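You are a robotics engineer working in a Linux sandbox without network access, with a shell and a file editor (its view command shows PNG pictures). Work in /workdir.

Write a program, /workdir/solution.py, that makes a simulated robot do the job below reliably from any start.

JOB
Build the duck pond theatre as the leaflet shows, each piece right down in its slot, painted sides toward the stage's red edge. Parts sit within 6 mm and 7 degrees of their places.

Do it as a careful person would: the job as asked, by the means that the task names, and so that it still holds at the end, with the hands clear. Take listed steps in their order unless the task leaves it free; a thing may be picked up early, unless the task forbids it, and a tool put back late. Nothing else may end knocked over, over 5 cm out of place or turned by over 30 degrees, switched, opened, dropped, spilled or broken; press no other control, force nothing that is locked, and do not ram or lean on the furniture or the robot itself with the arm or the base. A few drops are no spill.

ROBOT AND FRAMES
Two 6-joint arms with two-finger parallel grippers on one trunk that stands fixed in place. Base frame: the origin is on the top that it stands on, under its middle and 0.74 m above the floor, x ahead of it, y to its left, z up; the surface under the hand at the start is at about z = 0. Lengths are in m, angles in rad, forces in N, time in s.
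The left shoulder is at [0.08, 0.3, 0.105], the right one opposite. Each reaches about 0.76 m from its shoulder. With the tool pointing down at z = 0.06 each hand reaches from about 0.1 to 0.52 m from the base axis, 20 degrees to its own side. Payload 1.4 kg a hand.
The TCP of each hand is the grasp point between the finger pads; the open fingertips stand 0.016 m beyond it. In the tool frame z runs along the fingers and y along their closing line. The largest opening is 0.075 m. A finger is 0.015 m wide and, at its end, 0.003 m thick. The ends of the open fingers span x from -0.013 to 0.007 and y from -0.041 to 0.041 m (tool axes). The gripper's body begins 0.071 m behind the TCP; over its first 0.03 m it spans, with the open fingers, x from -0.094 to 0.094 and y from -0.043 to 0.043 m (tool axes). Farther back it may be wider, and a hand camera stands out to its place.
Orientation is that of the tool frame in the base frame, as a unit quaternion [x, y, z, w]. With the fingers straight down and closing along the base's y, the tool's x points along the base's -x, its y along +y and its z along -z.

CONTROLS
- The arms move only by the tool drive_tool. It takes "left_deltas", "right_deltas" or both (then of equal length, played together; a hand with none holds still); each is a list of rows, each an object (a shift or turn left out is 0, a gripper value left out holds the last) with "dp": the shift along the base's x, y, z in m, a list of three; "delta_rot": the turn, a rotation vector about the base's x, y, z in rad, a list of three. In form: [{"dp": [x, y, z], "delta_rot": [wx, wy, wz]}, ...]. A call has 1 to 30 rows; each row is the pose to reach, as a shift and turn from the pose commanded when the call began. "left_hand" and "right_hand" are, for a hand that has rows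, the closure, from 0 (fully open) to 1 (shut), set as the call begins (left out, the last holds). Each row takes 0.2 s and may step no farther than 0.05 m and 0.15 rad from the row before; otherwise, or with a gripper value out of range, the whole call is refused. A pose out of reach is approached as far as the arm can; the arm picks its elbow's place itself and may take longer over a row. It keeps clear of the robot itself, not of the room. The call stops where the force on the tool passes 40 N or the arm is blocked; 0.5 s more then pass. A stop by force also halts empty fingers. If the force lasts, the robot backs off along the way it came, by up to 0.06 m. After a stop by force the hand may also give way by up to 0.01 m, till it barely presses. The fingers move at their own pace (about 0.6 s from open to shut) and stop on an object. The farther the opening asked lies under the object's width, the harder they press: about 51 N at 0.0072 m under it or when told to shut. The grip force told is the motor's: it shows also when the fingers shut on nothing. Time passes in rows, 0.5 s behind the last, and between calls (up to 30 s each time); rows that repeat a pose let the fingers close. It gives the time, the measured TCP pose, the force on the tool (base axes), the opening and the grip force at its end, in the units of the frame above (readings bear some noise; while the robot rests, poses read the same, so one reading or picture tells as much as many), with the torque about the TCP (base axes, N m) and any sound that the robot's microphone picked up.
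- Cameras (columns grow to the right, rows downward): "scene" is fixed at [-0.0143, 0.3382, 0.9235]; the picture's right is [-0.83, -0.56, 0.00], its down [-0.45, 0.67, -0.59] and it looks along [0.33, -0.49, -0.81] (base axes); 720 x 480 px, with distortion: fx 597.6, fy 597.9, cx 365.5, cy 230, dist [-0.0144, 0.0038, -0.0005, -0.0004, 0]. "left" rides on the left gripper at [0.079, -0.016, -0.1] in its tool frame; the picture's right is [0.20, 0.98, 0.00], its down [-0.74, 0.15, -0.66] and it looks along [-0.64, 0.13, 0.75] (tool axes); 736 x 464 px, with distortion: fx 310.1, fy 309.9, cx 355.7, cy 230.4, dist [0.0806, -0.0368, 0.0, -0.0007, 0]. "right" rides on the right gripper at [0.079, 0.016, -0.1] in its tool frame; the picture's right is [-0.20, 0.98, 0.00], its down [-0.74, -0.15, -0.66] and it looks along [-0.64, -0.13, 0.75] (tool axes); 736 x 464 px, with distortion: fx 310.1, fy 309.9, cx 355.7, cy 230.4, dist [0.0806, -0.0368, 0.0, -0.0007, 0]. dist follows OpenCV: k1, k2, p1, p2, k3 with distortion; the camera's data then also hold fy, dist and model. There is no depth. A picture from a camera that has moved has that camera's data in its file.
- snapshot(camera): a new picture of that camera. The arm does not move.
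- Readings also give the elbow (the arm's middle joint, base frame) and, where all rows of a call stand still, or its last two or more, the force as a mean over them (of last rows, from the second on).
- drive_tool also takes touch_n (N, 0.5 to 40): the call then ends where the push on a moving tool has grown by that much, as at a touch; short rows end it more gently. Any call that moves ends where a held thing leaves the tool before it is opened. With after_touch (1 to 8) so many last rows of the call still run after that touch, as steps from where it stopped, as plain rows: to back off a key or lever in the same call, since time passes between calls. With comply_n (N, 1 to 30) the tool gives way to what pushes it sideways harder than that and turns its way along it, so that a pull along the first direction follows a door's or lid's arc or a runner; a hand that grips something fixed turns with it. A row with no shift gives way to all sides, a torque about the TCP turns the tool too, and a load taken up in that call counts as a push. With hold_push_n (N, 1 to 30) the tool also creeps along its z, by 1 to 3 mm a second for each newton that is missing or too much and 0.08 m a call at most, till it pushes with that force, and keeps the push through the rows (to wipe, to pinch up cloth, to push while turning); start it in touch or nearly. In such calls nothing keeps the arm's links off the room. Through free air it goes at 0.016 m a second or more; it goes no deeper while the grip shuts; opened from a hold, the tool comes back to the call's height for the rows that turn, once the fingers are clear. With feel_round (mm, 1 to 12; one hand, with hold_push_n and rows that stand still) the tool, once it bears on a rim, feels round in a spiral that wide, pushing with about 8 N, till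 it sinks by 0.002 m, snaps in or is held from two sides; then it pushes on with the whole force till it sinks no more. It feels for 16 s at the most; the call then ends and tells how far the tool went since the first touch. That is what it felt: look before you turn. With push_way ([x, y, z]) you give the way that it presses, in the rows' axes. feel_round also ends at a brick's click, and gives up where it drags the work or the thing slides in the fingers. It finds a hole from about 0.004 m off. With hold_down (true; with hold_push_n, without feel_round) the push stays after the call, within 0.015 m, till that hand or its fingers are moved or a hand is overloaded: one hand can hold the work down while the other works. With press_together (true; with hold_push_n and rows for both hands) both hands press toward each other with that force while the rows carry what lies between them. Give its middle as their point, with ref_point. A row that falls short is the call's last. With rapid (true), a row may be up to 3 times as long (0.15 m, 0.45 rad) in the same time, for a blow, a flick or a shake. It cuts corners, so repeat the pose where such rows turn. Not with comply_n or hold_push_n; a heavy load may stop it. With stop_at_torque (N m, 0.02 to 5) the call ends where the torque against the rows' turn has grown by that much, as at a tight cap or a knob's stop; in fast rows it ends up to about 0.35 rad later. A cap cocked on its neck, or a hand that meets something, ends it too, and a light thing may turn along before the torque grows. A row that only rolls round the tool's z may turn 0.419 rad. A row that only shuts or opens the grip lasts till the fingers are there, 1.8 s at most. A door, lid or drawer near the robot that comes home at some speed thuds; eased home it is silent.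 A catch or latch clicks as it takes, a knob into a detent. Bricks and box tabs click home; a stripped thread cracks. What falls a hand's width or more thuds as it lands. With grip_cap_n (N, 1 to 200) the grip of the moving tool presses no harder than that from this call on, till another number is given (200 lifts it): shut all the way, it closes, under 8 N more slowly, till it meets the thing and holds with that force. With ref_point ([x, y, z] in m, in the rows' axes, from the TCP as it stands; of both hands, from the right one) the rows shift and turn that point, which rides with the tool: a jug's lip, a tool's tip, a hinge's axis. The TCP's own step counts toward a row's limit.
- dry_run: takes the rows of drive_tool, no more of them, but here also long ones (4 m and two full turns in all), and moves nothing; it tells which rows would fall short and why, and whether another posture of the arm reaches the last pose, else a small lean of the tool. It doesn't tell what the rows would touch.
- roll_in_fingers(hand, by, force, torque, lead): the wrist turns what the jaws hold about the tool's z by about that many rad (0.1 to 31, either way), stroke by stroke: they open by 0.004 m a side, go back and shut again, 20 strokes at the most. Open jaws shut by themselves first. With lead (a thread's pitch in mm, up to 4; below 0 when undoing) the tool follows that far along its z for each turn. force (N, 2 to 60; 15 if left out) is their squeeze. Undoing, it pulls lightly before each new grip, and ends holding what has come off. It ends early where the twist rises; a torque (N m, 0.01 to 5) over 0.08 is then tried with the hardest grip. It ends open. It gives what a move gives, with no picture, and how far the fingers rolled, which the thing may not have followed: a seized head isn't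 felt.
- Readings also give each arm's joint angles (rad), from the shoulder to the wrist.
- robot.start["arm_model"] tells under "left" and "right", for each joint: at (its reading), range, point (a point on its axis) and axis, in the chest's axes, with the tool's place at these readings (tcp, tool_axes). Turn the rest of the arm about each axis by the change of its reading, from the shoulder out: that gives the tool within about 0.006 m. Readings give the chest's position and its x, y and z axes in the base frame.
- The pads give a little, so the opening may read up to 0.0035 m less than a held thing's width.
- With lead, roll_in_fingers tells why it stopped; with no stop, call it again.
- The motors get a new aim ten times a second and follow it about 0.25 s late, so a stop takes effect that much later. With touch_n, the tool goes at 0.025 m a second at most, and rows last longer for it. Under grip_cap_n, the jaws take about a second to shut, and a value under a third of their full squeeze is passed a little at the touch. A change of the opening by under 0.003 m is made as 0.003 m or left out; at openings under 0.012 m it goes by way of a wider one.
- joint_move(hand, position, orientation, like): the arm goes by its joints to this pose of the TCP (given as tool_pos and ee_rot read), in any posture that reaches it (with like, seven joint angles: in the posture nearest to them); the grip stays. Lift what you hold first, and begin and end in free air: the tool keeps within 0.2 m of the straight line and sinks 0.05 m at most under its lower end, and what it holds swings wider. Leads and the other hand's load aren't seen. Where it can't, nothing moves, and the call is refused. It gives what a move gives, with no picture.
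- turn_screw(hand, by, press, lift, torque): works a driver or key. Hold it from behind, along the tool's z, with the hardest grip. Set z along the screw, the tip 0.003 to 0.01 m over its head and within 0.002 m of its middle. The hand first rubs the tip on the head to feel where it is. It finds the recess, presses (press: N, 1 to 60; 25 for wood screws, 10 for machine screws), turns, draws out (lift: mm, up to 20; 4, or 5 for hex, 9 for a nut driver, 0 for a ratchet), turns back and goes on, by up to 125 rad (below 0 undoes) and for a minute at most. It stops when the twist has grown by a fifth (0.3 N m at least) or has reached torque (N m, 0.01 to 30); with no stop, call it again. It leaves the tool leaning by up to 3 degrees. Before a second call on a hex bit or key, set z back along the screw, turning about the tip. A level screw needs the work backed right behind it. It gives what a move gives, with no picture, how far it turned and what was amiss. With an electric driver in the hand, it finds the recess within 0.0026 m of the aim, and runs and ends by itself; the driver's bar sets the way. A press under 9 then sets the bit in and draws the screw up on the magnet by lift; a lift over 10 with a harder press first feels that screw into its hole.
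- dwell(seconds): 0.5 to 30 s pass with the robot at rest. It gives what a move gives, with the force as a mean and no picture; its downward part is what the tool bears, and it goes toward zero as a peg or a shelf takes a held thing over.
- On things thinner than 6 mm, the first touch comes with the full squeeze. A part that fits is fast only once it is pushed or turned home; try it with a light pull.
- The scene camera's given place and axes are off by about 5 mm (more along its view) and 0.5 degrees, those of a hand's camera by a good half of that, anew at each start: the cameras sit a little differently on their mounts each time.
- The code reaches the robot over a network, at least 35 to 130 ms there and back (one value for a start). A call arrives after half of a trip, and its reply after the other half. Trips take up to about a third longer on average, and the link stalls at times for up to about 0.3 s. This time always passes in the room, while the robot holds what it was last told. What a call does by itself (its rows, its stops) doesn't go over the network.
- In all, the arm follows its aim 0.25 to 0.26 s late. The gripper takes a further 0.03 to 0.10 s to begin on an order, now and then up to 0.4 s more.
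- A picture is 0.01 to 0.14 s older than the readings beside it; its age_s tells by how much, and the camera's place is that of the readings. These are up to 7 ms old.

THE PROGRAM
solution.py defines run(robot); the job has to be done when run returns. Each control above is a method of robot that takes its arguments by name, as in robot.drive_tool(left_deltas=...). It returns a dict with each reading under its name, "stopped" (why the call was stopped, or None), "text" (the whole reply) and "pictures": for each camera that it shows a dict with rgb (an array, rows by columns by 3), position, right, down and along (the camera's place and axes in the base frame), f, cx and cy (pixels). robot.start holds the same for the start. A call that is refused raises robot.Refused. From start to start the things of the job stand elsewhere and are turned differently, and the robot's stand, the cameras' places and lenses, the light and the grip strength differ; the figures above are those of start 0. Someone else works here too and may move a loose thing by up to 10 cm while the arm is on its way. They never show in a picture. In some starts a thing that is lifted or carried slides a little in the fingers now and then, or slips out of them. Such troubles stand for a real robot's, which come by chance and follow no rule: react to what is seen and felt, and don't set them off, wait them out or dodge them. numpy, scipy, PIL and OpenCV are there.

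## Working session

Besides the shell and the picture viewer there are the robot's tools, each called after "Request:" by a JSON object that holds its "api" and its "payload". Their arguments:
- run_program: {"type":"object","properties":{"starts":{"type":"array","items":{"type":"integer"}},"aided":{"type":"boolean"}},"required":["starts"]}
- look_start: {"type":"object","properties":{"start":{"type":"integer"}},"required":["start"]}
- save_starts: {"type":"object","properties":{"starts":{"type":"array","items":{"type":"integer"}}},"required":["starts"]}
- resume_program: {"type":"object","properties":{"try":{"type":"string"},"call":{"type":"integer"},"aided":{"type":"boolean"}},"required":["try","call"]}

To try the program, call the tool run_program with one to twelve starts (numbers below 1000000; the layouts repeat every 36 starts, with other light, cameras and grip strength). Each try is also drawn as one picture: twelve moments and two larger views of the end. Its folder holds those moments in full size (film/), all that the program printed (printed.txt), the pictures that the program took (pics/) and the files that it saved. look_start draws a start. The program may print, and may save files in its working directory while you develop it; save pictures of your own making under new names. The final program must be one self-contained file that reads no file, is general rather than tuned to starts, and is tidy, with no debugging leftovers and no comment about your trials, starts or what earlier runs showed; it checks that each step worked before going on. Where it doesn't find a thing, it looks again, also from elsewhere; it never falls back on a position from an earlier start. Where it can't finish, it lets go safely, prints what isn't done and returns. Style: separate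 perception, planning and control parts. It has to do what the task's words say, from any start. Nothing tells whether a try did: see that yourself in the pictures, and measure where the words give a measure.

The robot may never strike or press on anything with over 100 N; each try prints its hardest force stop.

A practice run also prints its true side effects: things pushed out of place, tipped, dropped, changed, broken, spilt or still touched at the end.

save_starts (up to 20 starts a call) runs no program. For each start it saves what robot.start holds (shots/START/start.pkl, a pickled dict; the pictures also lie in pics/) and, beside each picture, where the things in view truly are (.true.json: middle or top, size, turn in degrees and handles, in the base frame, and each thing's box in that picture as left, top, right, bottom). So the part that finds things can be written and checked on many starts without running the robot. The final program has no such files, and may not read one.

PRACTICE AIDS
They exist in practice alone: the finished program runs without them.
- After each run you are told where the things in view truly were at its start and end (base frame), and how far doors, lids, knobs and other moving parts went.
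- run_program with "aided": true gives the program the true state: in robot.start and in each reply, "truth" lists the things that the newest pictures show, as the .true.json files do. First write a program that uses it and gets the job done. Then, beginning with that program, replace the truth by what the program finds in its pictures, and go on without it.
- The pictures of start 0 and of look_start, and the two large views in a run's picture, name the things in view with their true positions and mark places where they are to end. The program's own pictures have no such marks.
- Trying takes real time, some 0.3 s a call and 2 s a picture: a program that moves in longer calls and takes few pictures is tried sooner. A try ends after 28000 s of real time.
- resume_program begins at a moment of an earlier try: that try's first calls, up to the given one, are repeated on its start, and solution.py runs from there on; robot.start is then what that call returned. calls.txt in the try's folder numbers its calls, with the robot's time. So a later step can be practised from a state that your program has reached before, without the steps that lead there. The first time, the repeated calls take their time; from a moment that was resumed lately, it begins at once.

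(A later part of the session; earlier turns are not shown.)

```bash
cd /workdir; cat src/p0_head.py src/p1_geometry.py src/p2_kit.py
```

```text
"""Builds the duck pond theatre with two arms, guided by the hand cameras.

Parts: geometry, the kit's model, the robot's model, perception, planning, control, the job.
Lengths are in metres unless a table says millimetres; poses are 4 x 4 matrices.
"""
import collections
import contextlib
import functools
import itertools

import cv2
import numpy as np
from scipy.linalg import block_diag
from scipy.ndimage import minimum_filter1d
from scipy.spatial.distance import cdist
from scipy.spatial.transform import Rotation

MM = 0.001
HANDS = ("left", "right")
# ======================================================================================
# Geometry
# ======================================================================================


def turn(vector):
    return cv2.Rodrigues(np.asarray(vector, float))[0]


def turn_vector(matrix):
    m = matrix
    sines = np.array([m[2, 1] - m[1, 2], m[0, 2] - m[2, 0], m[1, 0] - m[0, 1]]) / 2
    sine, cosine = np.linalg.norm(sines), (m[0, 0] + m[1, 1] + m[2, 2] - 1) / 2
    if cosine < -0.9:
        return Rotation.from_matrix(m[:3, :3]).as_rotvec()
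    return sines * (np.arctan2(sine, cosine) / sine if sine > 1e-12 else 1)


def about(axis, angle):
    """Rotations about one of the three axes, for one angle or an array of them."""
    matrix = np.zeros(np.shape(angle) + (3, 3))
    i, j = (axis + 1) % 3, (axis + 2) % 3
    matrix[..., axis, axis] = 1
    matrix[..., i, i] = matrix[..., j, j] = np.cos(angle)
    matrix[..., j, i] = np.sin(angle)
    matrix[..., i, j] = -matrix[..., j, i]
    return matrix


def pose(position=(0, 0, 0), rotation=np.eye(3)):
    matrix = np.zeros(np.broadcast_shapes(np.shape(position)[:-1], np.shape(rotation)[:-2]) + (4, 4))
    matrix[..., :3, :3], matrix[..., :3, 3], matrix[..., 3, 3] = rotation, position, 1
    return matrix


def inverse(frame):
    back = np.swapaxes(frame[..., :3, :3], -1, -2)
    return pose(-(back @ frame[..., :3, 3:])[..., 0], back)


def carry(frame, points):
    """The points of a frame (or of each of a stack of frames) in outer axes."""
    shift = frame[..., None, :3, 3] if frame.ndim > 2 else frame[:3, 3]
    return np.asarray(points, float) @ np.swapaxes(frame[..., :3, :3], -1, -2) + shift


def nudged(frame, step):
    """The frame shifted by step[:3] and turned about its own origin by step[3:], in outer axes."""
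    return pose(frame[:3, 3] + step[:3], turn(step[3:6]) @ frame[:3, :3])


def shifted(frame, shift):
    return pose(frame[..., :3, 3] + shift, frame[..., :3, :3])


def difference(frame, reference):
    """The step that nudges reference into frame."""
    return np.r_[frame[:3, 3] - reference[:3, 3], turn_vector(frame[:3, :3] @ reference[:3, :3].T)]


def swung(covariance, arm):
    """The covariance of a frame's step, given that of a pivot from which it lies at this offset."""
    lever = np.eye(6)
    lever[:3, 3:] = np.cross(arm, np.eye(3))
    return lever @ covariance @ lever.T


def spread(*deviations):
    return np.diag(np.square(np.hstack(deviations).astype(float)))


def unit(v):
    return v / np.maximum(np.linalg.norm(v, axis=-1, keepdims=True), 1e-12)


def rectangle(u0, u1, v0, v1):
    return [(u0, v0), (u1, v0), (u1, v1), (u0, v1)]


def ellipse(u, v, width, height=None):
    height = height or width
    angles = np.linspace(0, 2 * np.pi, int(10 * np.sqrt(max(width, height))), endpoint=False)
    return np.c_[u + width * np.cos(angles), v + height * np.sin(angles)]


def star(u, v, outer, inner, tips, first):
    angles = np.radians(first) + np.arange(2 * tips) * np.pi / tips
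    return np.tile([outer, inner], tips)[:, None] * np.c_[np.cos(angles), np.sin(angles)] + (u, v)


def merged(outlines, within=rectangle(-150, 150, 0, 150)):
    """The outline of several overlapping ones, cut to a rectangle."""
    fine = 16
    low = np.maximum(np.vstack(outlines).min(0), np.min(within, 0))
    high = np.minimum(np.vstack(outlines).max(0), np.max(within, 0))
    image = np.zeros(np.rint((high - low) * fine).astype(int)[::-1] + 1, np.uint8)
    for outline in outlines:
        cv2.fillPoly(image, [np.rint((np.array(outline) - low) * fine).astype(np.int32)], 1)
    contour = max(cv2.findContours(image, cv2.RETR_EXTERNAL, cv2.CHAIN_APPROX_SIMPLE)[0], key=cv2.contourArea)
    return cv2.approxPolyDP(contour, 0.1 * fine, True)[:, 0] / fine + low


def sampled(lines, spacing):
    """Points along straight lines, the lines' directions, and the normals of the two facets that meet in a line
    which shows only as a silhouette."""
    points, directions, facets = [], [], []
    for a, b, *normals in lines:
        count = max(1, int(np.linalg.norm(b - a) / spacing))
        points.append(a + (b - a) * ((np.arange(count) + 0.5) / count)[:, None])
        directions.append(np.tile(unit(b - a), (count, 1)))
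        facets.append(np.tile(normals or np.zeros((2, 3)), (count, 1, 1)))
    return np.vstack(points), np.vstack(directions), np.vstack(facets)


def lit(normals, up):
    """The share of a colour that faces show, in light from above."""
    return (0.68 + 0.32 * (normals @ up))[:, None]


class Wedge:
    """A solid of one colour between two level rectangles, each given as z, x from and to, y from and to (mm)."""

    def __init__(self, first, second, colour):
        self.corners = np.array([[(x, y, z) for x, y in rectangle(*box)] for z, *box in (first, second)]) * MM
        a, b = self.corners
        normals = unit(np.r_[np.cross(np.roll(a, -1, 0) - a, b - a), [(0, 0, 1), (0, 0, 1)]])
        anchors = np.r_[a, a[:1], b[:1]]
        self.normals = normals * np.sign((normals * (anchors - self.corners.mean((0, 1)))).sum(1))[:, None]
        self.levels = (self.normals * anchors).sum(1)
        self.colour = np.array(colour, float)

    def distance(self, points):
        return (points @ self.normals.T - self.levels).max(-1)

    def cast(self, origin, rays, shrink, up):
        slopes = rays @ self.normals.T
        steps = (self.levels - shrink - self.normals @ origin) / np.where(np.abs(slopes) < 1e-9, 1e-9, slopes)
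        entries = np.where(slopes <= -1e-9, steps, 0)
        hit = np.flatnonzero(entries.max(1) < np.where(slopes > -1e-9, steps, np.inf).min(1))
        return hit, entries[hit].max(1), self.colour * lit(self.normals[entries[hit].argmax(1)], up)

    def edges(self, spacing):
        a, b = self.corners
        return sampled([*zip(a, np.roll(a, 1, 0)), *zip(b, np.roll(b, 1, 0)), *zip(a, b)], spacing)


class Prism:
    """An outline (mm) drawn out along one axis, with paint on one of its two faces.

    Upright prisms have their outline in y and z and their paint toward -x; flat ones have it in x and y
    and their paint on top. A decal is an outline with a colour.
    """
    CELL = 0.25 * MM
    BORDER = 40

    def __init__(self, outline, depth, paint, side, back=None, decals=(), flat=False):
        self.outline = np.array(outline, float) * MM
        if cv2.contourArea(np.float32(outline), True) < 0:
            self.outline = self.outline[::-1]
        ways = unit(np.roll(self.outline, -1, 0) - self.outline)
        self.normals = np.c_[ways[:, 1], -ways[:, 0], np.zeros(len(ways))]
        self.axes = [0, 1, 2] if flat else [1, 2, 0]
        self.low = np.r_[self.outline.min(0), depth[0] * MM]
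        self.high = np.r_[self.outline.max(0), depth[1] * MM]
        self.flat = flat
        self.is_box = len(outline) == 4
        self.decals = [np.array(shape, float) * MM for shape, _ in decals]
        self.colours = np.array([side, side if back is None else back, paint] + [c for _, c in decals], float)
        self.cell = max(self.CELL, (self.high - self.low)[:2].max() / 1100)
        self.corner = self.low[:2] - self.BORDER * self.cell
        size = np.ceil((self.high[:2] - self.corner) / self.cell).astype(int) + self.BORDER
        inside = self._filled(np.zeros(size[::-1], np.uint8), self.outline, 1)
        self.field = self.cell * (cv2.distanceTransform(1 - inside, cv2.DIST_L2, 5)
                                  - cv2.distanceTransform(inside, cv2.DIST_L2, 5) + inside)
        self.painting = np.full(size[::-1], 2, np.uint8)
        for index, shape in enumerate(self.decals):
            self._filled(self.painting, shape, 3 + index)

    def _filled(self, image, shape, value):
        return cv2.fillPoly(image, [np.round((shape - self.corner) / self.cell * 16).astype(np.int32)], value, shift=4)

    def _cells(self, points):
        cells = np.rint((points[..., :2] - self.corner) / self.cell).astype(int)
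        return np.clip(cells[..., 1], 0, self.field.shape[0] - 1), np.clip(cells[..., 0], 0, self.field.shape[1] - 1)

    def _outer(self, local):
        points = np.empty_like(local)
        points[..., self.axes] = local
        return points

    def distance(self, points):
        local = points[..., self.axes]
        beyond = np.maximum(self.low - local, local - self.high)
        across = np.hypot(np.maximum(beyond[..., 0], 0), np.maximum(beyond[..., 1], 0))
        across = np.where(across > 0, across, beyond[..., :2].max(-1))
        if not self.is_box:
            across = np.maximum(across, self.field[self._cells(local)])
        along = beyond[..., 2]
        return np.hypot(np.maximum(across, 0), np.maximum(along, 0)) + np.minimum(np.maximum(across, along), 0)

    def cast(self, origin, rays, shrink, up):
        """Which rays hit, how far out, and the colour there."""
        origin, rays = origin[self.axes], rays[:, self.axes]
        rays = np.where(np.abs(rays) < 1e-9, 1e-9, rays)
        first, second = (self.low + shrink - origin) / rays, (self.high - shrink - origin) / rays
        entries = np.minimum(first, second)
        hit = np.flatnonzero(np.maximum(entries.max(1), 0) < np.maximum(first, second).min(1))
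        if len(hit) == 0:
            return hit, np.zeros(0), np.zeros((0, 3))
        rays, enter, leave = rays[hit], entries[hit, 2], np.maximum(first, second)[hit, 2]
        face = (enter > 0) & (self.field[self._cells(origin + enter[:, None] * rays)] <= -shrink)
        face &= entries[hit].argmax(1) == 2
        corners = self.outline - shrink * unit(self.normals + np.roll(self.normals, 1, 0))[:, :2] - origin[:2]
        sides = rays[:, :2] @ (corners[:, ::-1] * (1, -1)).T
        slopes = rays @ self.normals.T
        steps = (corners * self.normals[:, :2]).sum(1) / np.minimum(slopes, -1e-9)
        crossing = (sides * np.roll(sides, -1, 1) <= 0) & (slopes < 0) & (steps > 0)
        steps = np.where(crossing & (steps >= enter[:, None] - 1e-4) & (steps <= leave[:, None]), steps, np.inf)
        near = np.where(face, enter, steps.min(1))
        kept = np.isfinite(near)
        face, rays, near, facet = face[kept], rays[kept], near[kept], steps[kept].argmin(1)
        painted = face & ((rays[:, 2] < 0) == self.flat)
        colours = self.colours[np.where(painted, self.painting[self._cells(origin + near[:, None] * rays)], face.astype(int))]
        return hit[kept], near, colours * np.where(face[:, None] | self.flat, 1, lit(self.normals[facet], up[self.axes]))

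    def edges(self, spacing):
        """Points on the edges and the decals' borders."""
        front = self.high[2] if self.flat else self.low[2]
        loops = [(self.outline, self.low[2]), (self.outline, self.high[2])] + [(d, front) for d in self.decals]
        lines = [(np.r_[a, w], np.r_[b, w]) for loop, w in loops for a, b in zip(loop, np.roll(loop, -1, 0))]
        across = [(np.r_[corner, self.low[2]], np.r_[corner, self.high[2]]) + ((a, b) if a @ b > 0.8 else ())
                  for corner, a, b in zip(self.outline, self.normals, np.roll(self.normals, 1, 0))]
        parts = zip(sampled(lines, spacing), sampled(across, spacing if self.flat else spacing / 2))
        return [self._outer(np.vstack(part)) for part in parts]


class Shape:
    """A rigid thing made of prisms and wedges. Its handle is the prism by whose faces it is pinched."""
    SPACING = 1.5 * MM

    def __init__(self, solids, handle=None):
        self.solids, self.handle = solids, handle or solids[0]
        edges = [solid.edges(self.SPACING) for solid in solids]
        self.points, self.directions, self.facets = map(np.vstack, zip(*edges))
        self.boxes = [(points.min(0), points.max(0)) for points, _, _ in edges]
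        self.rank = (np.arange(len(self.points)) * 0.6180339887) % 1
        self.low, self.high = self.points.min(0), self.points.max(0)

    def distance(self, points):
        return np.min([solid.distance(points) for solid in self.solids], axis=0)


class Body:
    """A shape at a pose in the board's frame."""

    def __init__(self, shape, frame):
        self.shape, self.pose = shape, frame
# ======================================================================================
# The kit. All in mm. The board's frame: origin on the table under the stage's middle, x toward the back.
# A piece's frame: origin where its shoulder meets the middle of its tab, painted face toward -x.
# ======================================================================================

TABLE, WALL, DARK = (225, 195, 135), (225, 215, 195), (70, 70, 66)
MAT, WOOD, WOOD_SIDE = (85, 128, 115), (232, 208, 150), (135, 118, 80)
WHITE, HOLE, CARD_EDGE, CARD_BACK = (235, 235, 225), (70, 62, 48), (205, 205, 195), (120, 118, 105)
GRASS, POND, BANK, RED, YELLOW = (170, 225, 110), (155, 215, 250), (220, 160, 100), (175, 50, 45), (215, 170, 30)
BROWN, ORANGE = (110, 72, 42), (228, 112, 38)
MAT_TOP, RACK_TOP, STAGE_TOP, TAB_DEPTH = 9, 24, 29, 13
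SLOT_WIDTH, PILLAR_HEIGHT, NOTCH_DEPTH = 4.4, 128, 8
SLOT_PLAY = 0.06  # rad that a card can lean either way in its slot


def tab(length, root=0, end=-TAB_DEPTH):
    half, knee = length / 2, end + 3 * np.sign(root - end)
    full, tip = (-2, 2, -half, half), (-0.7, 0.7, 1.3 - half, half - 1.3)
    return [Wedge((root, *full), (knee, *full), CARD_EDGE), Wedge((knee, *full), (end, *tip), CARD_EDGE)]


def card(outline, paint, decals, tab_length):
    return Shape([Prism(outline, (-2, 2), paint, CARD_EDGE, CARD_BACK, decals)] + tab(tab_length))


def sky_shape():
    outline = [(105, 0), (105, 140), (-42, 140), (-42, 132), (-62, 132), (-62, 140), (-105, 140), (-105, 0)]
    cloud = merged([ellipse(0, 20, 22, 7.5), ellipse(6, 26, 10, 8), ellipse(-8, 25, 8.5, 6)]) - (0, 20)
    return card(outline, (150, 205, 235), [(cloud + (57, 112), WHITE), (cloud + (1, 96), WHITE)], 100)


def hill_shape():
    light, dark, frame = ellipse(49.5, 0, 89.5, 76), ellipse(-50, 0, 94, 58), rectangle(-103, 103, 0, 90)
    dots = [(ellipse(y, z, 2), WHITE) for y, z in ((48, 62), (30, 58), (12, 50), (2, 38), (-14, 42), (-32, 47))]
    return card(merged([light, dark], frame), (120, 185, 80), [(merged([dark], frame), (85, 155, 65))] + dots, 76)


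def tree_shape(crown_colour, dot_colour):
    trunk = [(17.4, 0), (7, 13), (6, 62), (-6, 62), (-7, 13), (-17.4, 0)]
    crown = [ellipse(14.5, 70, 17.2), ellipse(-14.5, 70, 17.2), ellipse(0, 88, 21.8)]
    dots = [(ellipse(y, z, 2.7), dot_colour) for y, z in ((9, 98), (-8, 96), (6, 84), (18, 70), (-2, 68), (-17, 73))]
    return card(merged([trunk] + crown), BROWN, [(merged(crown), crown_colour)] + dots, 28)


def wave_shape(crests, height, paint, tab_length):
    top = np.c_[11.0 * np.arange(-crests + 1, crests), height - 5 * (np.arange(2 * crests - 1) % 2)]
    foam = np.r_[top - (0, 4.8), top[::-1] - (0, 7.0)]
    return card(np.r_[top, [(top[-1, 0], 0), (top[0, 0], 0)]], paint, [(foam, (190, 210, 215))], tab_length)


def duck_shape(scale, tab_length):
    head, beak = ellipse(13.5, 41.9, 14.2), ellipse(29, 40.5, 9.2, 3.9)
    outline = merged([ellipse(-0.9, 14.3, 27.7, 18.5), head, beak, [(-18.7, 27), (-34, 37), (-27.7, 13), (-18.7, 13)]])
    decals = [(merged([beak], rectangle(27.2, 45, 0, 60)), ORANGE), (ellipse(-5.2, 16, 14.7, 8.2), (180, 125, 20)),
              (ellipse(16.6, 45.3, 5.1), WHITE), (ellipse(17.9, 45, 2.6), DARK)]
    return card(outline * scale, YELLOW, [(shape * scale, colour) for shape, colour in decals], tab_length)


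def reed_shape():
    heads = [ellipse(10, 35, 4.1, 9), ellipse(-10, 35, 4.1, 9), ellipse(0, 49, 4.1, 9)]
    stalks = [[(12.8, 0), (14.6, 25.8), (-14.6, 25.8), (-12.8, 0)], rectangle(-3.2, 3.2, 20, 44), rectangle(8, 12, 20, 30),
              rectangle(-12, -8, 20, 30)]
    return card(merged(stalks + heads), (62, 130, 58), [(head, BROWN) for head in heads], 13)


def sun_shape():
    """Its origin is where its hook rests on an edge. It is pinched by its face and its hook."""
    disc = Prism(star(0, 0, 21, 17.2, 12, 15), (-5.4, -2.4), ORANGE, CARD_EDGE, CARD_BACK, [(ellipse(0, 0, 14.6), (240, 200, 25))])
    hook = [Wedge((0, -2.4, 5.4, -9, 9), (12, -2.4, 5.4, -9, 9), CARD_EDGE),
            Wedge((0, 2.4, 5.4, -9, 9), (-12.5, 2.4, 5.4, -9, 9), CARD_EDGE),
            Wedge((-12.5, 2.4, 5.4, -9, 9), (-15.5, 3.4, 4.4, -9, 9), CARD_EDGE)]
    return Shape([disc] + hook, Prism(rectangle(-9, 9, -12.5, 12), (-5.4, 5.4), ORANGE, CARD_EDGE))


def pillar_shape():
    bands = [(rectangle(-18, 18, 0, 5), YELLOW), (rectangle(-18, 18, 44, 50), YELLOW)]
    shaft = Prism(rectangle(-18, 18, 0, PILLAR_HEIGHT), (-5, 5), RED, CARD_EDGE, CARD_BACK, bands)
    return Shape([shaft] + tab(22) + tab(22, PILLAR_HEIGHT, PILLAR_HEIGHT + 10))


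def arch_shape():
    """Its origin is the middle of its underside."""
    y = np.linspace(-128, 128, 25)
    outline = np.r_[np.c_[y, 39.3 - 13 * (y / 128) ** 2], [(128, 0), (-128, 0)]]
    stars = [(star(y, 18.7, r, 0.45 * r, 5, 90), YELLOW) for y, r in ((0, 11), (45, 9), (-45, 9), (90, 7), (-90, 7))]
    return Shape([Prism(outline, (-6.5, 6.5), RED, CARD_EDGE, CARD_BACK, [(rectangle(-128, 128, 0, 4), YELLOW)] + stars)])


class Part:
    """A part of the kit: its place in the racks, its seat in the theatre, and half the span of its tabs.

    Its gate is the height over the seat at which it may first catch, and it passes there best at an offset in x.
    It goes in leaning forward by so many rad, and so many more for each mm of height, to spare the wrist or a neighbour.
    """

    def __init__(self, name, shape, rack, seat, span, gate=TAB_DEPTH, offset=0, rests_on=(), lean=(0, 0)):
        self.name, self.shape, self.rests_on, self.lean = name, shape, rests_on, lean
        self.rack, self.seat = pose(np.r_[rack, RACK_TOP][:3] * MM), pose(np.r_[seat, STAGE_TOP][:3] * MM)
        self.span, self.gate, self.offset = span * MM, gate * MM, offset * MM
        self.hangs = len(rests_on) == 1

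    def way_in(self, height, offset=0.0):
        """Its pose at this height on the way in, in the frame of its seat."""
        lean = self.lean[0] + self.lean[1] * np.clip(height / MM - NOTCH_DEPTH, 0, 22)
        return pose((offset, 0, 0), about(1, -lean)) @ pose((0, 0, height))


def kit_list():
    """In the leaflet's order."""
    duckling, reed, pillar = duck_shape(0.583, 18), reed_shape(), pillar_shape()
    return [
        Part("sky", sky_shape(), (182, 267), (82, 0), 50, lean=(0.05, 0)),
        Part("sun", sun_shape(), (-81, 267, 59), (82, -52, STAGE_TOP + 132), 9, 23, -1.8, ["sky"], (0.05, 0.005)),
        Part("hill", hill_shape(), (182, -267), (54, 0), 38, lean=(0.05, 0)),
        Part("apple tree", tree_shape((50, 125, 58), (190, 55, 45)), (112, 322), (26, 66), 14),
        Part("cherry tree", tree_shape((215, 150, 175), WHITE), (112, 212), (26, -66), 14),
        Part("long wave", wave_shape(9, 30, (45, 88, 145), 58), (112, -267), (-2, 0), 29, lean=(0.05, 0)),
        Part("mother duck", duck_shape(1, 30), (42, 318.7), (-30, 42), 15),
        Part("first duckling", duckling, (42, 204.4), (-30, -16), 9),
        Part("second duckling", duckling, (42, -205.6), (-30, -60), 9),
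        Part("left reed", reed, (42, -275), (-58, 76), 6.5),
        Part("right reed", reed, (42, -340), (-58, -76), 6.5),
        Part("short wave", wave_shape(6, 17, (48, 130, 130), 44), (-23, 267), (-58, 0), 22),
        Part("left pillar", pillar, (-23, -222), (-84, 108), 11),
        Part("right pillar", pillar, (-23, -312), (-84, -108), 11),
        Part("arch", arch_shape(), (162, 0, MAT_TOP), (-84, 0, STAGE_TOP + PILLAR_HEIGHT), 108, 10, 0, ["left pillar", "right pillar"]),
    ]


def stage_shape(kit):
    slots = [(*part.seat[:2, 3] / MM, 2 * part.span / MM + 1) for part in kit if not part.rests_on]
    decals = [(rectangle(12, 98, -130, 130), GRASS), (rectangle(-98, -70, -130, 130), BANK)]
    for rim, colour in ((1.4, WHITE), (0, HOLE)):
        half = SLOT_WIDTH / 2 + rim
        decals += [(rectangle(x - half, x + half, y - size / 2 - rim, y + size / 2 + rim), colour) for x, y, size in slots]
    return Shape([Prism(rectangle(-98.5, 98, -130, 130), (MAT_TOP, STAGE_TOP), POND, (110, 95, 65), decals=decals, flat=True)])


def board_shape():
    """The mat, the racks and the sun's holder."""
    blocks = [rectangle(x - 11, x + 11, y - 95, y + 95) for x in (182, 112, 42, -23) for y in (267, -267)]
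    blocks.append(rectangle(-96, -66, 237, 297))
    holder = Wedge((RACK_TOP, -83, -79, 251, 283), (59, -83, -79, 251, 283), CARD_EDGE)
    return Shape([Prism(rectangle(-113, 207, -380, 380), (0, MAT_TOP), MAT, (170, 145, 100), flat=True), holder]
                 + [Prism(block, (MAT_TOP, RACK_TOP), WOOD, WOOD_SIDE, flat=True) for block in blocks])


def room_shape():
    """What the arms keep away from besides the kit: the table, the walls, the shelves and the leaflet's reach."""
    blocks = [((-900, 900, -1200, 1200), (-100, 0)), ((440, 700, -1200, 1200), (0, 1000)),
              ((-900, 700, -900, -635), (0, 1000)), ((130, 700, 580, 1500), (0, 1000))]
    leaflet = Wedge((0, 242, 500, -330, 310), (290, 360, 500, -330, 310), WALL)
    return Shape([Wedge((low, *box), (high, *box), WALL) for box, (low, high) in blocks] + [leaflet])


def trunk_shape():
    """The robot's mast, its head and its shoulders, in its base frame."""
    blocks = [((-65, 65, -65, 65), (0, 800)), ((-50, 250, -70, 70), (580, 780))]
    blocks += [((5, 115, y - 55, y + 55), (0, 150)) for y in (300, -300)]
    return Shape([Wedge((low, *box), (high, *box), DARK) for box, (low, high) in blocks])
```

```bash
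cd /workdir; cat src/p3_robot.py src/p4_edges.py
```

```text
# ======================================================================================
# The robot: kinematics and shape
# ======================================================================================

WIDEST_GAP = 0.075
# Sections of a finger in the tool's frame (mm): z, x from and to, inner and outer face beyond half the gap.
FINGER = np.array([(16, -4.4, 6.1, 0, 3), (4, -15.6, 6.1, 0, 5), (-5.7, -23.7, 6.1, 0.3, 6.5), (-49.6, -65.5, 6.6, 3.6, 22.9)])
FINGER_SHAPES = {side: Shape([Wedge(*np.multiply(pair, (1, 1, 1, side, side)), DARK) for pair in zip(FINGER, FINGER[1:])])
                 for side in (1, -1)}


def finger_balls():
    """Balls (x, y, z, radius in mm) that fill a finger, with smaller ones along the rim of its heel."""
    balls = []
    for z in (14.5, 10, 4, -3, -11, -21, -33, -45):
        back, front, inner, outer = (np.interp(-z, -FINGER[:, 0], FINGER[:, k]) for k in range(1, 5))
        radius = (outer - inner) / 2
        for x in np.linspace(back + 0.7 * radius, front - 0.7 * radius, int((front - back) / max(1.7 * radius, 5)) + 1):
            balls.append((x, inner + radius, z, radius))
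    balls += [(x, 19.5, -56.5, 5.5) for x in np.linspace(-88, 3, 11)] + [(x, 9, -56.5, 6) for x in (-87, -77, -67, 2)]
    balls += [(x, np.interp(-z, (30, 51), (13, 21)), z, 3.5) for x, z in
              ((-45, -32), (-51, -37), (-57, -42), (-65, -46), (-73, -50), (-81, -52), (4, -33), (4, -42), (4, -50))]
    return np.array(balls)


PAD = np.array([(x, 0, z) for z, back in ((14.5, -5), (10, -9), (5, -14), (0, -17)) for x in np.linspace(back, 5, 4)]) * MM
PINCH = PAD.mean(0)


class Chain:
    """One arm as built. Joint angles come as arrays of six, or stacks of them."""
    LOW = np.array([-2.583, -1.536, 0.035, -1.536, 0.035, -2.059])
    HIGH = np.array([3.019, 2.059, 3.054, 1.536, 3.107, 2.059])
    SHOULDER, UPPER, FORE, WRIST = 0.02, 0.264, np.array([0.245, 0, 0.06]), 0.074
    TOOL = np.array([0.044, 0, 0.1662])
    FLANGE = about(1, np.pi / 2)
    MASSES = np.array([0.9, 0.9, 0.45, 0.4, 0.7])

    def __init__(self, hand):
        self.side = 1 if hand == "right" else -1
        self.foot = np.array([0.06, -0.3 * self.side, 0.105])
        lens = np.array([79, 16.5 * self.side, -100])
        across, along = unit(np.array([[-0.203 * self.side, 0.979, 0], [-0.643, -0.133 * self.side, 0.754]]))
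        self.mount = pose(lens * MM, Rotation.from_matrix(np.c_[across, np.cross(along, across), along]).as_matrix())
        camera = lens + (8, 2 * self.side, -9)
        rigid = [(x, *ring) for x in np.linspace(-89, 2, 9) for side in (1, -1) for ring in ((38 * side, -77, 6), (30 * side, -67, 5.5))]
        rigid += [(x, y, -70, 8) for x in (-86, 0) for y in (-20, -7, 7, 20)]
        rigid += [(x, y, -85, 14) for x in np.linspace(-80, -7, 4) for y in np.linspace(-29, 29, 4)]
        rigid += [(-44, 0, z, 34) for z in (-115, -140, -165)] + [(-85, 0, -108, 20), (*camera, 20)]
        rigid += [(*spot, 8) for spot in np.linspace(camera, (-20, 0, -135), 8)[1:-1]]
        finger = finger_balls()
        self.hand = np.vstack([finger, finger * (1, -1, 1, 1), rigid]) * MM
        self.sliding = np.r_[np.ones(len(finger)), -np.ones(len(finger)), np.zeros(len(rigid))]
        self.radii = np.r_[self.hand[:, 3], [0.04] * 2, [0.042] * 7, [0.042] * 6]
        self.berth = self.radii + np.r_[np.where(self.sliding, 0.002, 0.008), [0.015] * 15]

    def frames(self, q):
        """The tool's pose, a point on each joint's axis, and the axes."""
        q = np.moveaxis(np.asarray(q, float), -1, 0)
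        turret = about(2, self.side * q[0])
        upper, fore = turret @ about(1, q[1]), turret @ about(1, q[1] + q[2] - np.pi / 2)
        wrist = fore @ about(1, q[3])
        head = wrist @ about(2, self.side * (np.pi / 2 - q[4]))
        tool = head @ about(0, self.side * q[5]) @ self.FLANGE
        links = [0 * turret[..., 0], self.SHOULDER * turret[..., 0], self.UPPER * upper[..., 2], fore @ self.FORE,
                 self.WRIST * wrist[..., 0], 0 * turret[..., 0]]
        points = self.foot + np.cumsum(np.stack(links, -2), -2)
        axes = [self.side * turret[..., 2]] + [turret[..., 1]] * 3 + [-self.side * wrist[..., 2], self.side * head[..., 0]]
        return pose(points[..., 5, :] + tool @ self.TOOL, tool), points, np.stack(axes, -2)

    def tool(self, q):
        return self.frames(q)[0]

    def rates(self, q):
        """How the tool shifts and turns with each joint."""
        tool, points, axes = self.frames(q)
        return np.r_[np.cross(axes, tool[:3, 3] - points).T, axes.T]

    def solve(self, tool):
        """The joint angles for a pose of the tool; not a number where the arm is too short."""
        wrist = tool[..., :3, 3] - tool[..., :3, :3] @ self.TOOL - self.foot
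        yaw = np.arctan2(wrist[..., 1], wrist[..., 0])
        head = about(2, -yaw) @ tool[..., :3, :3] @ self.FLANGE.T
        swing = np.arcsin(np.clip(head[..., 1, 0], -1, 1))
        pitch = np.arctan2(-head[..., 0, 0], -head[..., 2, 0]) + np.pi / 2
        rest = about(2, -swing) @ about(1, -pitch) @ head
        out = np.hypot(wrist[..., 0], wrist[..., 1]) - self.SHOULDER - self.WRIST * np.cos(pitch)
        up = wrist[..., 2] + self.WRIST * np.sin(pitch)
        fore = np.linalg.norm(self.FORE)
        cosine = (out ** 2 + up ** 2 - self.UPPER ** 2 - fore ** 2) / (2 * self.UPPER * fore)
        bend = np.arccos(np.where(np.abs(cosine) < 1, cosine, np.nan))
        shoulder = np.arctan2(out, up) - np.arctan2(fore * np.sin(bend), self.UPPER + fore * np.cos(bend))
        elbow = bend + np.arctan2(self.FORE[2], self.FORE[0])
        return np.stack([self.side * yaw, shoulder, elbow, pitch - shoulder - elbow + np.pi / 2, np.pi / 2 - self.side * swing,
                         self.side * np.arctan2(rest[..., 2, 1], rest[..., 1, 1])], -1)

    def margin(self, q):
        """How far the joints are from their limits, and the arm from a straight elbow or a wrist over the shoulder."""
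        fore = q[..., 1] + q[..., 2]
        out = (self.SHOULDER + self.UPPER * np.sin(q[..., 1]) + self.FORE[0] * np.sin(fore) - self.FORE[2] * np.cos(fore)
               + self.WRIST * np.sin(fore + q[..., 3]))
        least = np.min([np.minimum(q - self.LOW, self.HIGH - q).min(-1), 0.35 * (q[..., 2] - 0.3),
                        0.5 * (np.sin(q[..., 4]) - 0.15), 2 * (out - 0.04)], axis=0)
        return np.nan_to_num(least, nan=-1)

    def load(self, q):
        """The torques of the arm's weight about its joints."""
        tool, points, axes = self.frames(q)
        centres = np.concatenate([(points[..., 1:5, :] + points[..., 2:, :]) / 2, carry(tool, [(-0.04, 0, -0.11)])], -2)
        carried = np.triu(np.ones((6, 6)))[:, 1:] * self.MASSES * 9.81
        moments = carried @ centres - carried.sum(1)[:, None] * points
        return moments[..., 0] * axes[..., 1] - moments[..., 1] * axes[..., 0]

    def hand_balls(self, gap):
        return self.hand[:, :3] + np.outer(self.sliding, (0, gap / 2, 0))

    def balls(self, q, gap):
        """The centres of balls that fill the hand, the wrist (2), the forearm (7) and the upper arm (6)."""
        tool, points, axes = self.frames(q)
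        shoulder, elbow, wrist, head = (points[..., k:k + 1, :] for k in range(1, 5))
        return np.concatenate([carry(tool, self.hand_balls(gap)), head, head - 0.045 * self.side * axes[..., 4:5, :],
                               wrist + (elbow - wrist) * np.linspace(0, 1, 7)[:, None],
                               elbow + (shoulder - elbow) * np.linspace(0, 1, 7)[1:, None]], -2)


CHAINS = {hand: Chain(hand) for hand in HANDS}


def finger_bodies(tool, gap):
    return [Body(FINGER_SHAPES[side], tool @ pose((0, side * gap / 2, 0))) for side in (1, -1)]
# ======================================================================================
# Perception: fitting the model's edges to pictures
# ======================================================================================


def tones(colours):
    """Colours in a space where shade counts for little and hue for much."""
    logs = np.log(colours + np.float32(25))
    return logs - np.float32(0.25) * (logs[..., :1] + logs[..., 1:2] + logs[..., 2:])


class View:
    """A picture, its lens, the pose of its camera in the board's frame, and how far off the robot covers each pixel."""

    def __init__(self, picture):
        self.image = np.asarray(picture["rgb"], np.float32)
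        self.size = np.array(self.image.shape[1::-1])
        self.focal = np.array([picture["f"], picture.get("fy", picture["f"])])
        self.centre = np.array([picture["cx"], picture["cy"]])
        self.lens = np.array(picture.get("dist", np.zeros(5)), float)
        axes = Rotation.from_matrix(np.c_[picture["right"], picture["down"], picture["along"]]).as_matrix()
        self.told = pose(picture["position"], axes)
        self.pose = self.told.copy()
        self.cover = np.full(self.image.shape[:2], np.inf, np.float32)
        self._slopes = {}

    def pixels(self, local):
        x, y = (local[..., :2] / np.maximum(local[..., 2:], 1e-3)).T
        k1, k2, p1, p2, k3 = self.lens
        r = np.minimum(x * x + y * y, 2.4)
        gain = 1 + r * (k1 + r * (k2 + r * k3))
        bent = np.stack([x * gain + 2 * p1 * x * y + p2 * (r + 2 * x * x),
                         y * gain + 2 * p2 * x * y + p1 * (r + 2 * y * y)]).T
        return bent * self.focal + self.centre

    def project(self, points):
        return self.pixels(carry(inverse(self.pose), points))

    def pixel_rates(self, points):
        """How the points' pixels change as they move, n x 2 x 3."""
        here = self.project(points)
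        return np.stack([(self.project(points + step) - here) / 1e-5 for step in np.eye(3) * 1e-5], axis=2)

    def rays(self, pixels):
        matrix = np.array([[self.focal[0], 0, self.centre[0]], [0, self.focal[1], self.centre[1]], [0, 0, 1]])
        flat = cv2.undistortPoints(np.asarray(pixels, float).reshape(-1, 1, 2), matrix, self.lens)[:, 0]
        return unit(np.c_[flat, np.ones(len(flat))]) @ self.pose[:3, :3].T

    def shows(self, points, border=4):
        local = carry(inverse(self.pose), points)
        pixels = self.pixels(local)
        shown = (local[:, 2] > 0.02) & (pixels > border).all(1) & (pixels < self.size - 1 - border).all(1)
        cells = pixels[shown].astype(int)
        shown[shown] = local[shown, 2] < self.cover[cells[:, 1], cells[:, 0]]
        return shown

    def cover_with(self, centres, radii):
        local = carry(inverse(self.pose), centres)
        for index in np.argsort(-local[:, 2]):
            spot, radius = local[index], radii[index]
            way = unit(spot)
            sideways = unit(np.cross(way, (0.1, 1, 0)))
            rim = spot + 1.1 * radius * ellipse(0, 0, 1) @ np.array([sideways, np.cross(way, sideways)])
            if rim[:, 2].max() > 0.01 and way[2] > 0.15:
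                rim[:, 2] = np.maximum(rim[:, 2], 0.01)
                outline = cv2.convexHull(self.pixels(rim).astype(np.int32))
                cv2.fillConvexPoly(self.cover, outline, float(spot[2] - radius))

    def colours(self, pixels):
        grid = np.asarray(pixels, np.float32).reshape(len(pixels), -1, 2)
        found = cv2.remap(self.image, grid[..., 0], grid[..., 1], cv2.INTER_LINEAR, borderMode=cv2.BORDER_REPLICATE)
        return found.reshape(*np.shape(pixels)[:-1], 3)

    def slopes(self, blur):
        """Gradients of the tones along columns and rows, scaled so that a step's peak is its height."""
        if blur not in self._slopes:
            soft = cv2.GaussianBlur(tones(self.image), (0, 0), blur)
            self._slopes[blur] = np.concatenate(np.gradient(soft, axis=(1, 0)), axis=2) * 2.5 * blur
        return self._slopes[blur]


def trace(origin, rays, bodies, shrink=0.0):
    """The distance to the first body along each ray, and the colour expected there."""
    reach = np.full(len(rays), np.inf)
    colours = np.where(rays[:, 2:] < -0.3, TABLE, WALL).astype(float)
    for body in bodies:
        start, ways = carry(inverse(body.pose), origin), rays @ body.pose[:3, :3]
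        middle, radius = (body.shape.low + body.shape.high) / 2, np.linalg.norm(body.shape.high - body.shape.low) / 2
        offset = middle - start
        near = np.flatnonzero(offset @ offset - np.maximum(ways @ offset, 0) ** 2 < (radius + MM) ** 2)
        for solid in body.shape.solids if len(near) else ():
            hit, distance, colour = solid.cast(start, ways[near], shrink, body.pose[2, :3])
            nearer = distance < reach[near[hit]]
            hit = near[hit[nearer]]
            reach[hit], colours[hit] = distance[nearer], colour[nearer]
    return reach, colours


class Edges:
    """The edge points of a body that a view should show, with the step in tone expected across each."""
    LEAST_STEP = 0.12

    def __init__(self, view, body, scene, pitch=4.0):
        self.view, self.body = view, body
        shape, eye = body.shape, view.pose[:3, 3]
        points = carry(body.pose, shape.points)
        facing = np.einsum("nfc,nc->nf", shape.facets, shape.points - carry(inverse(body.pose), eye))
        chosen = np.flatnonzero(view.shows(points) & (facing[:, 0] * facing[:, 1] <= 0))
        along = view.project(points[chosen] + shape.directions[chosen] @ body.pose[:3, :3].T * shape.SPACING)
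        along -= view.project(points[chosen])
        dense = shape.rank[chosen] < np.linalg.norm(along, axis=1) / pitch
        for finger in scene:
            if finger.shape in FINGER_SHAPES.values() and finger is not body:
                dense &= finger.shape.distance(carry(inverse(finger.pose), points[chosen])) > 1.5 * MM
        chosen, along = chosen[dense], unit(along[dense])
        lengths = np.linalg.norm(points[chosen] - eye, axis=1)
        clear = trace(eye, unit(points[chosen] - eye), scene, 0.3 * MM)[0] > lengths - 0.5 * MM
        chosen, along, lengths = chosen[clear], along[clear], lengths[clear]
        normals, steps = np.c_[-along[:, 1], along[:, 0]], np.zeros((len(chosen), 3))
        if len(chosen):
            pixels = view.project(points[chosen])
            sides = tones(trace(eye, view.rays(np.r_[pixels + 1.3 * normals, pixels - 1.3 * normals]), scene)[1])
            steps = sides[:len(chosen)] - sides[len(chosen):]
        strong = np.linalg.norm(steps, axis=1) > self.LEAST_STEP
        self.index, self.normals = chosen[strong], normals[strong]
        self.heights, self.tints = np.linalg.norm(steps[strong], axis=1), unit(steps[strong])
        self.tolerances = np.hypot(0.9, 0.25 * MM * view.focal[0] / lengths[strong])
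        self.found = self.strengths = self.misses = self.light = None

    def __len__(self):
        return len(self.index)

    def points(self):
        return carry(self.body.pose, self.body.shape.points[self.index])

    def search(self, span, most=4):
        """Finds the likeliest real edges along each point's normal, within span pixels."""
        offsets = np.arange(-span - 1, span + 1.01, 0.5)
        pixels = self.view.project(self.points())
        line = pixels[:, None] + offsets[:, None] * self.normals[:, None]
        along = np.c_[self.normals[:, 1], -self.normals[:, 0]][:, None]
        profile = sum(self.view.colours(line + side * along) for side in (-1, 0, 1)) / 3
        self.light = np.clip((profile[:, np.abs(offsets) <= 1.5].max((1, 2)) - 40) / 50, 0, 1)
        plain, steps = (p[:, 3:] + p[:, 2:-1] - p[:, 1:-2] - p[:, :-3] for p in (profile, tones(profile)))
        sizes = np.linalg.norm(steps, axis=2)
        matching = np.einsum("nkc,nc->nk", steps, self.tints) / (sizes + 1e-6)
        plain = np.linalg.norm(plain - 0.5 * plain.mean(2, keepdims=True), axis=2)
        response = np.where(matching > 0.3, np.sqrt(np.abs(matching)) * plain, 0)
        before, here, after = response[:, :-2], response[:, 1:-1], response[:, 2:]
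        peak = (here >= before) & (here > after) & (before > 0) & (after > 0)
        strength = np.clip((sizes[:, 1:-1] - 0.02) / (0.3 * self.heights[:, None] + 0.03), 0, 1)
        strength *= peak * np.clip(1.4 * matching[:, 1:-1], 0, 1)
        places = offsets[2:-3] + 0.25 + 0.25 * (before - after) / np.minimum(before - 2 * here + after, -1e-6)
        best = np.argsort(-strength + 0.01 * np.abs(offsets[2:-3]), axis=1)[:, :most]
        self.strengths = np.take_along_axis(strength, best, 1)
        places = np.where(self.strengths > 0, np.take_along_axis(places, best, 1), 0)
        self.found = places + (pixels * self.normals).sum(1)[:, None]

    def weigh(self, width):
        """Each point's distance to its best edge at this width of doubt, and its weight."""
        gaps = self.found - (self.view.project(self.points()) * self.normals).sum(1)[:, None]
        weights = self.strengths / (1 + (gaps / width) ** 2) ** 2
        best = weights.argmax(1)[:, None]
        gaps, strengths = np.take_along_axis(gaps, best, 1)[:, 0], np.take_along_axis(self.strengths, best, 1)[:, 0]
        self.misses = np.where(strengths > 0.2, np.abs(gaps) / self.tolerances, np.inf)
        return gaps, weights.max(1)


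class Fit:
    """Moves the loose cameras and bodies, within their joint covariance, till the model's edges meet the pictures'."""
    NOISE = 0.9

    def __init__(self, views, targets, scene, loose, covariance):
        self.views, self.targets, self.scene, self.loose = views, targets, scene, loose
        self.start = [thing.pose.copy() for thing in loose]
        values, vectors = np.linalg.eigh(covariance)
        kept = values > 1e-14
        self.root = vectors[:, kept] * np.sqrt(values[kept])
        self.state = np.zeros(kept.sum())
        self.information = np.eye(kept.sum())
        self.sets = []

    def _place(self, state):
        self.state = state
        for thing, start, step in zip(self.loose, self.start, (self.root @ state).reshape(-1, 6)):
            thing.pose = nudged(start, step)

    def _sample(self, pitch):
        sets = (Edges(view, body, self.scene, pitch) for view in self.views for body in self.targets)
        self.sets = [edges for edges in sets if len(edges)]

    def _rates(self, edges):
        points = edges.points()
        rates = edges.view.pixel_rates(points)
        full = np.zeros((len(points), 2, len(self.root)))
        for place, thing in enumerate(self.loose):
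            sign = 1 if thing is edges.body else -1 if thing is edges.view else 0
            if sign:
                arms = (points - thing.pose[:3, 3])[:, None]
                full[:, :, 6 * place:6 * place + 6] = sign * np.concatenate([rates, np.cross(arms, rates)], axis=2)
        return full @ self.root

    def hunt(self, rng, draws=500):
        """A random search that narrows down on the best overlap of the edges, from blurred to sharp."""
        width = np.eye(len(self.state)) * 1.3
        for _ in range(9):
            self._sample(9.0)
            if not self.sets:
                return
            rates = [self._rates(edges) for edges in self.sets]
            across = np.vstack([np.einsum("nc,ncp->np", e.normals, r) for e, r in zip(self.sets, rates)])
            doubt = np.percentile(np.linalg.norm(across @ width, axis=1), 75)
            if doubt < 1.6:
                return
            blur = min((1.5, 2.5, 4.0, 7.0), key=lambda b: abs(b - 0.35 * doubt))
            for _ in range(2):
                centre = np.zeros(len(self.state)) if _ == 0 else centre
                steps = centre + rng.standard_normal((draws, len(self.state))) @ width.T
                steps[0] = centre
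                scores = self._overlap(rates, steps, blur, rng) - 0.002 * np.square(self.state + steps).sum(1)
                best = steps[np.argsort(-scores)[:draws // 25]]
                weights = np.linspace(1, 0.1, len(best)) ** 3
                centre = weights @ best / weights.sum()
                width = np.linalg.cholesky(0.7 * np.cov(best.T).reshape(width.shape) + 0.3 * width @ width.T * 0.6)
            self._place(self.state + centre)

    def _overlap(self, rates, steps, blur, rng):
        total, count = np.zeros(len(steps)), 0
        share = min(1.0, 350 / sum(len(edges) for edges in self.sets))
        for edges, rate in zip(self.sets, rates):
            some = rng.random(len(edges)) < share
            view = edges.view
            pixels = view.project(edges.points()[some]) + np.einsum("ncp,sp->snc", rate[some], steps)
            cells = np.clip(np.rint(pixels).astype(int), 0, view.size - 1)
            pattern = (edges.normals[some, :, None] * edges.tints[some, None]).reshape(-1, 6)
            slopes = view.slopes(blur)[cells[..., 1], cells[..., 0]]
            match = np.einsum("snk,nk->sn", slopes, pattern)
            match = np.maximum(match, 0) ** 2 / (np.linalg.norm(slopes, axis=2) + 1e-6)
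            total += np.tanh(match / (0.4 * edges.heights[some] + 0.04)).sum(1)
            count += some.sum()
        return total / max(count, 1)

    def refine(self, stages=((7, (4.0, 2.5, 1.6)), (3, (1.2, 0.8, 0.8)))):
        for span, widths in stages:
            self._sample(4.0)
            for edges in self.sets:
                edges.search(span)
            across = [np.einsum("nc,ncp->np", edges.normals, self._rates(edges)) for edges in self.sets]
            for width in np.repeat(widths, 2):
                self.information, pull = np.eye(len(self.state)), -self.state
                for edges, rates in zip(self.sets, across):
                    gaps, weights = edges.weigh(width)
                    weighted = rates.T * weights / max(self.NOISE, width) ** 2
                    self.information = self.information + weighted @ rates
                    pull = pull + weighted @ gaps
                self._place(self.state + np.linalg.solve(self.information, pull))
        for edges in self.sets:
            edges.weigh(1.0)
        return self

    def covariance(self):
        return self.root @ np.linalg.solve(self.information, self.root.T)

    def support(self, body=None):
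        """How many edge points should show in fair light, and the share that lie on a real edge."""
        sets = [edges for edges in self.sets if body in (None, edges.body)]
        count = sum(edges.light.sum() for edges in sets)
        return count, float(sum(edges.light[edges.misses < 1].sum() for edges in sets) / max(count, 1))
```

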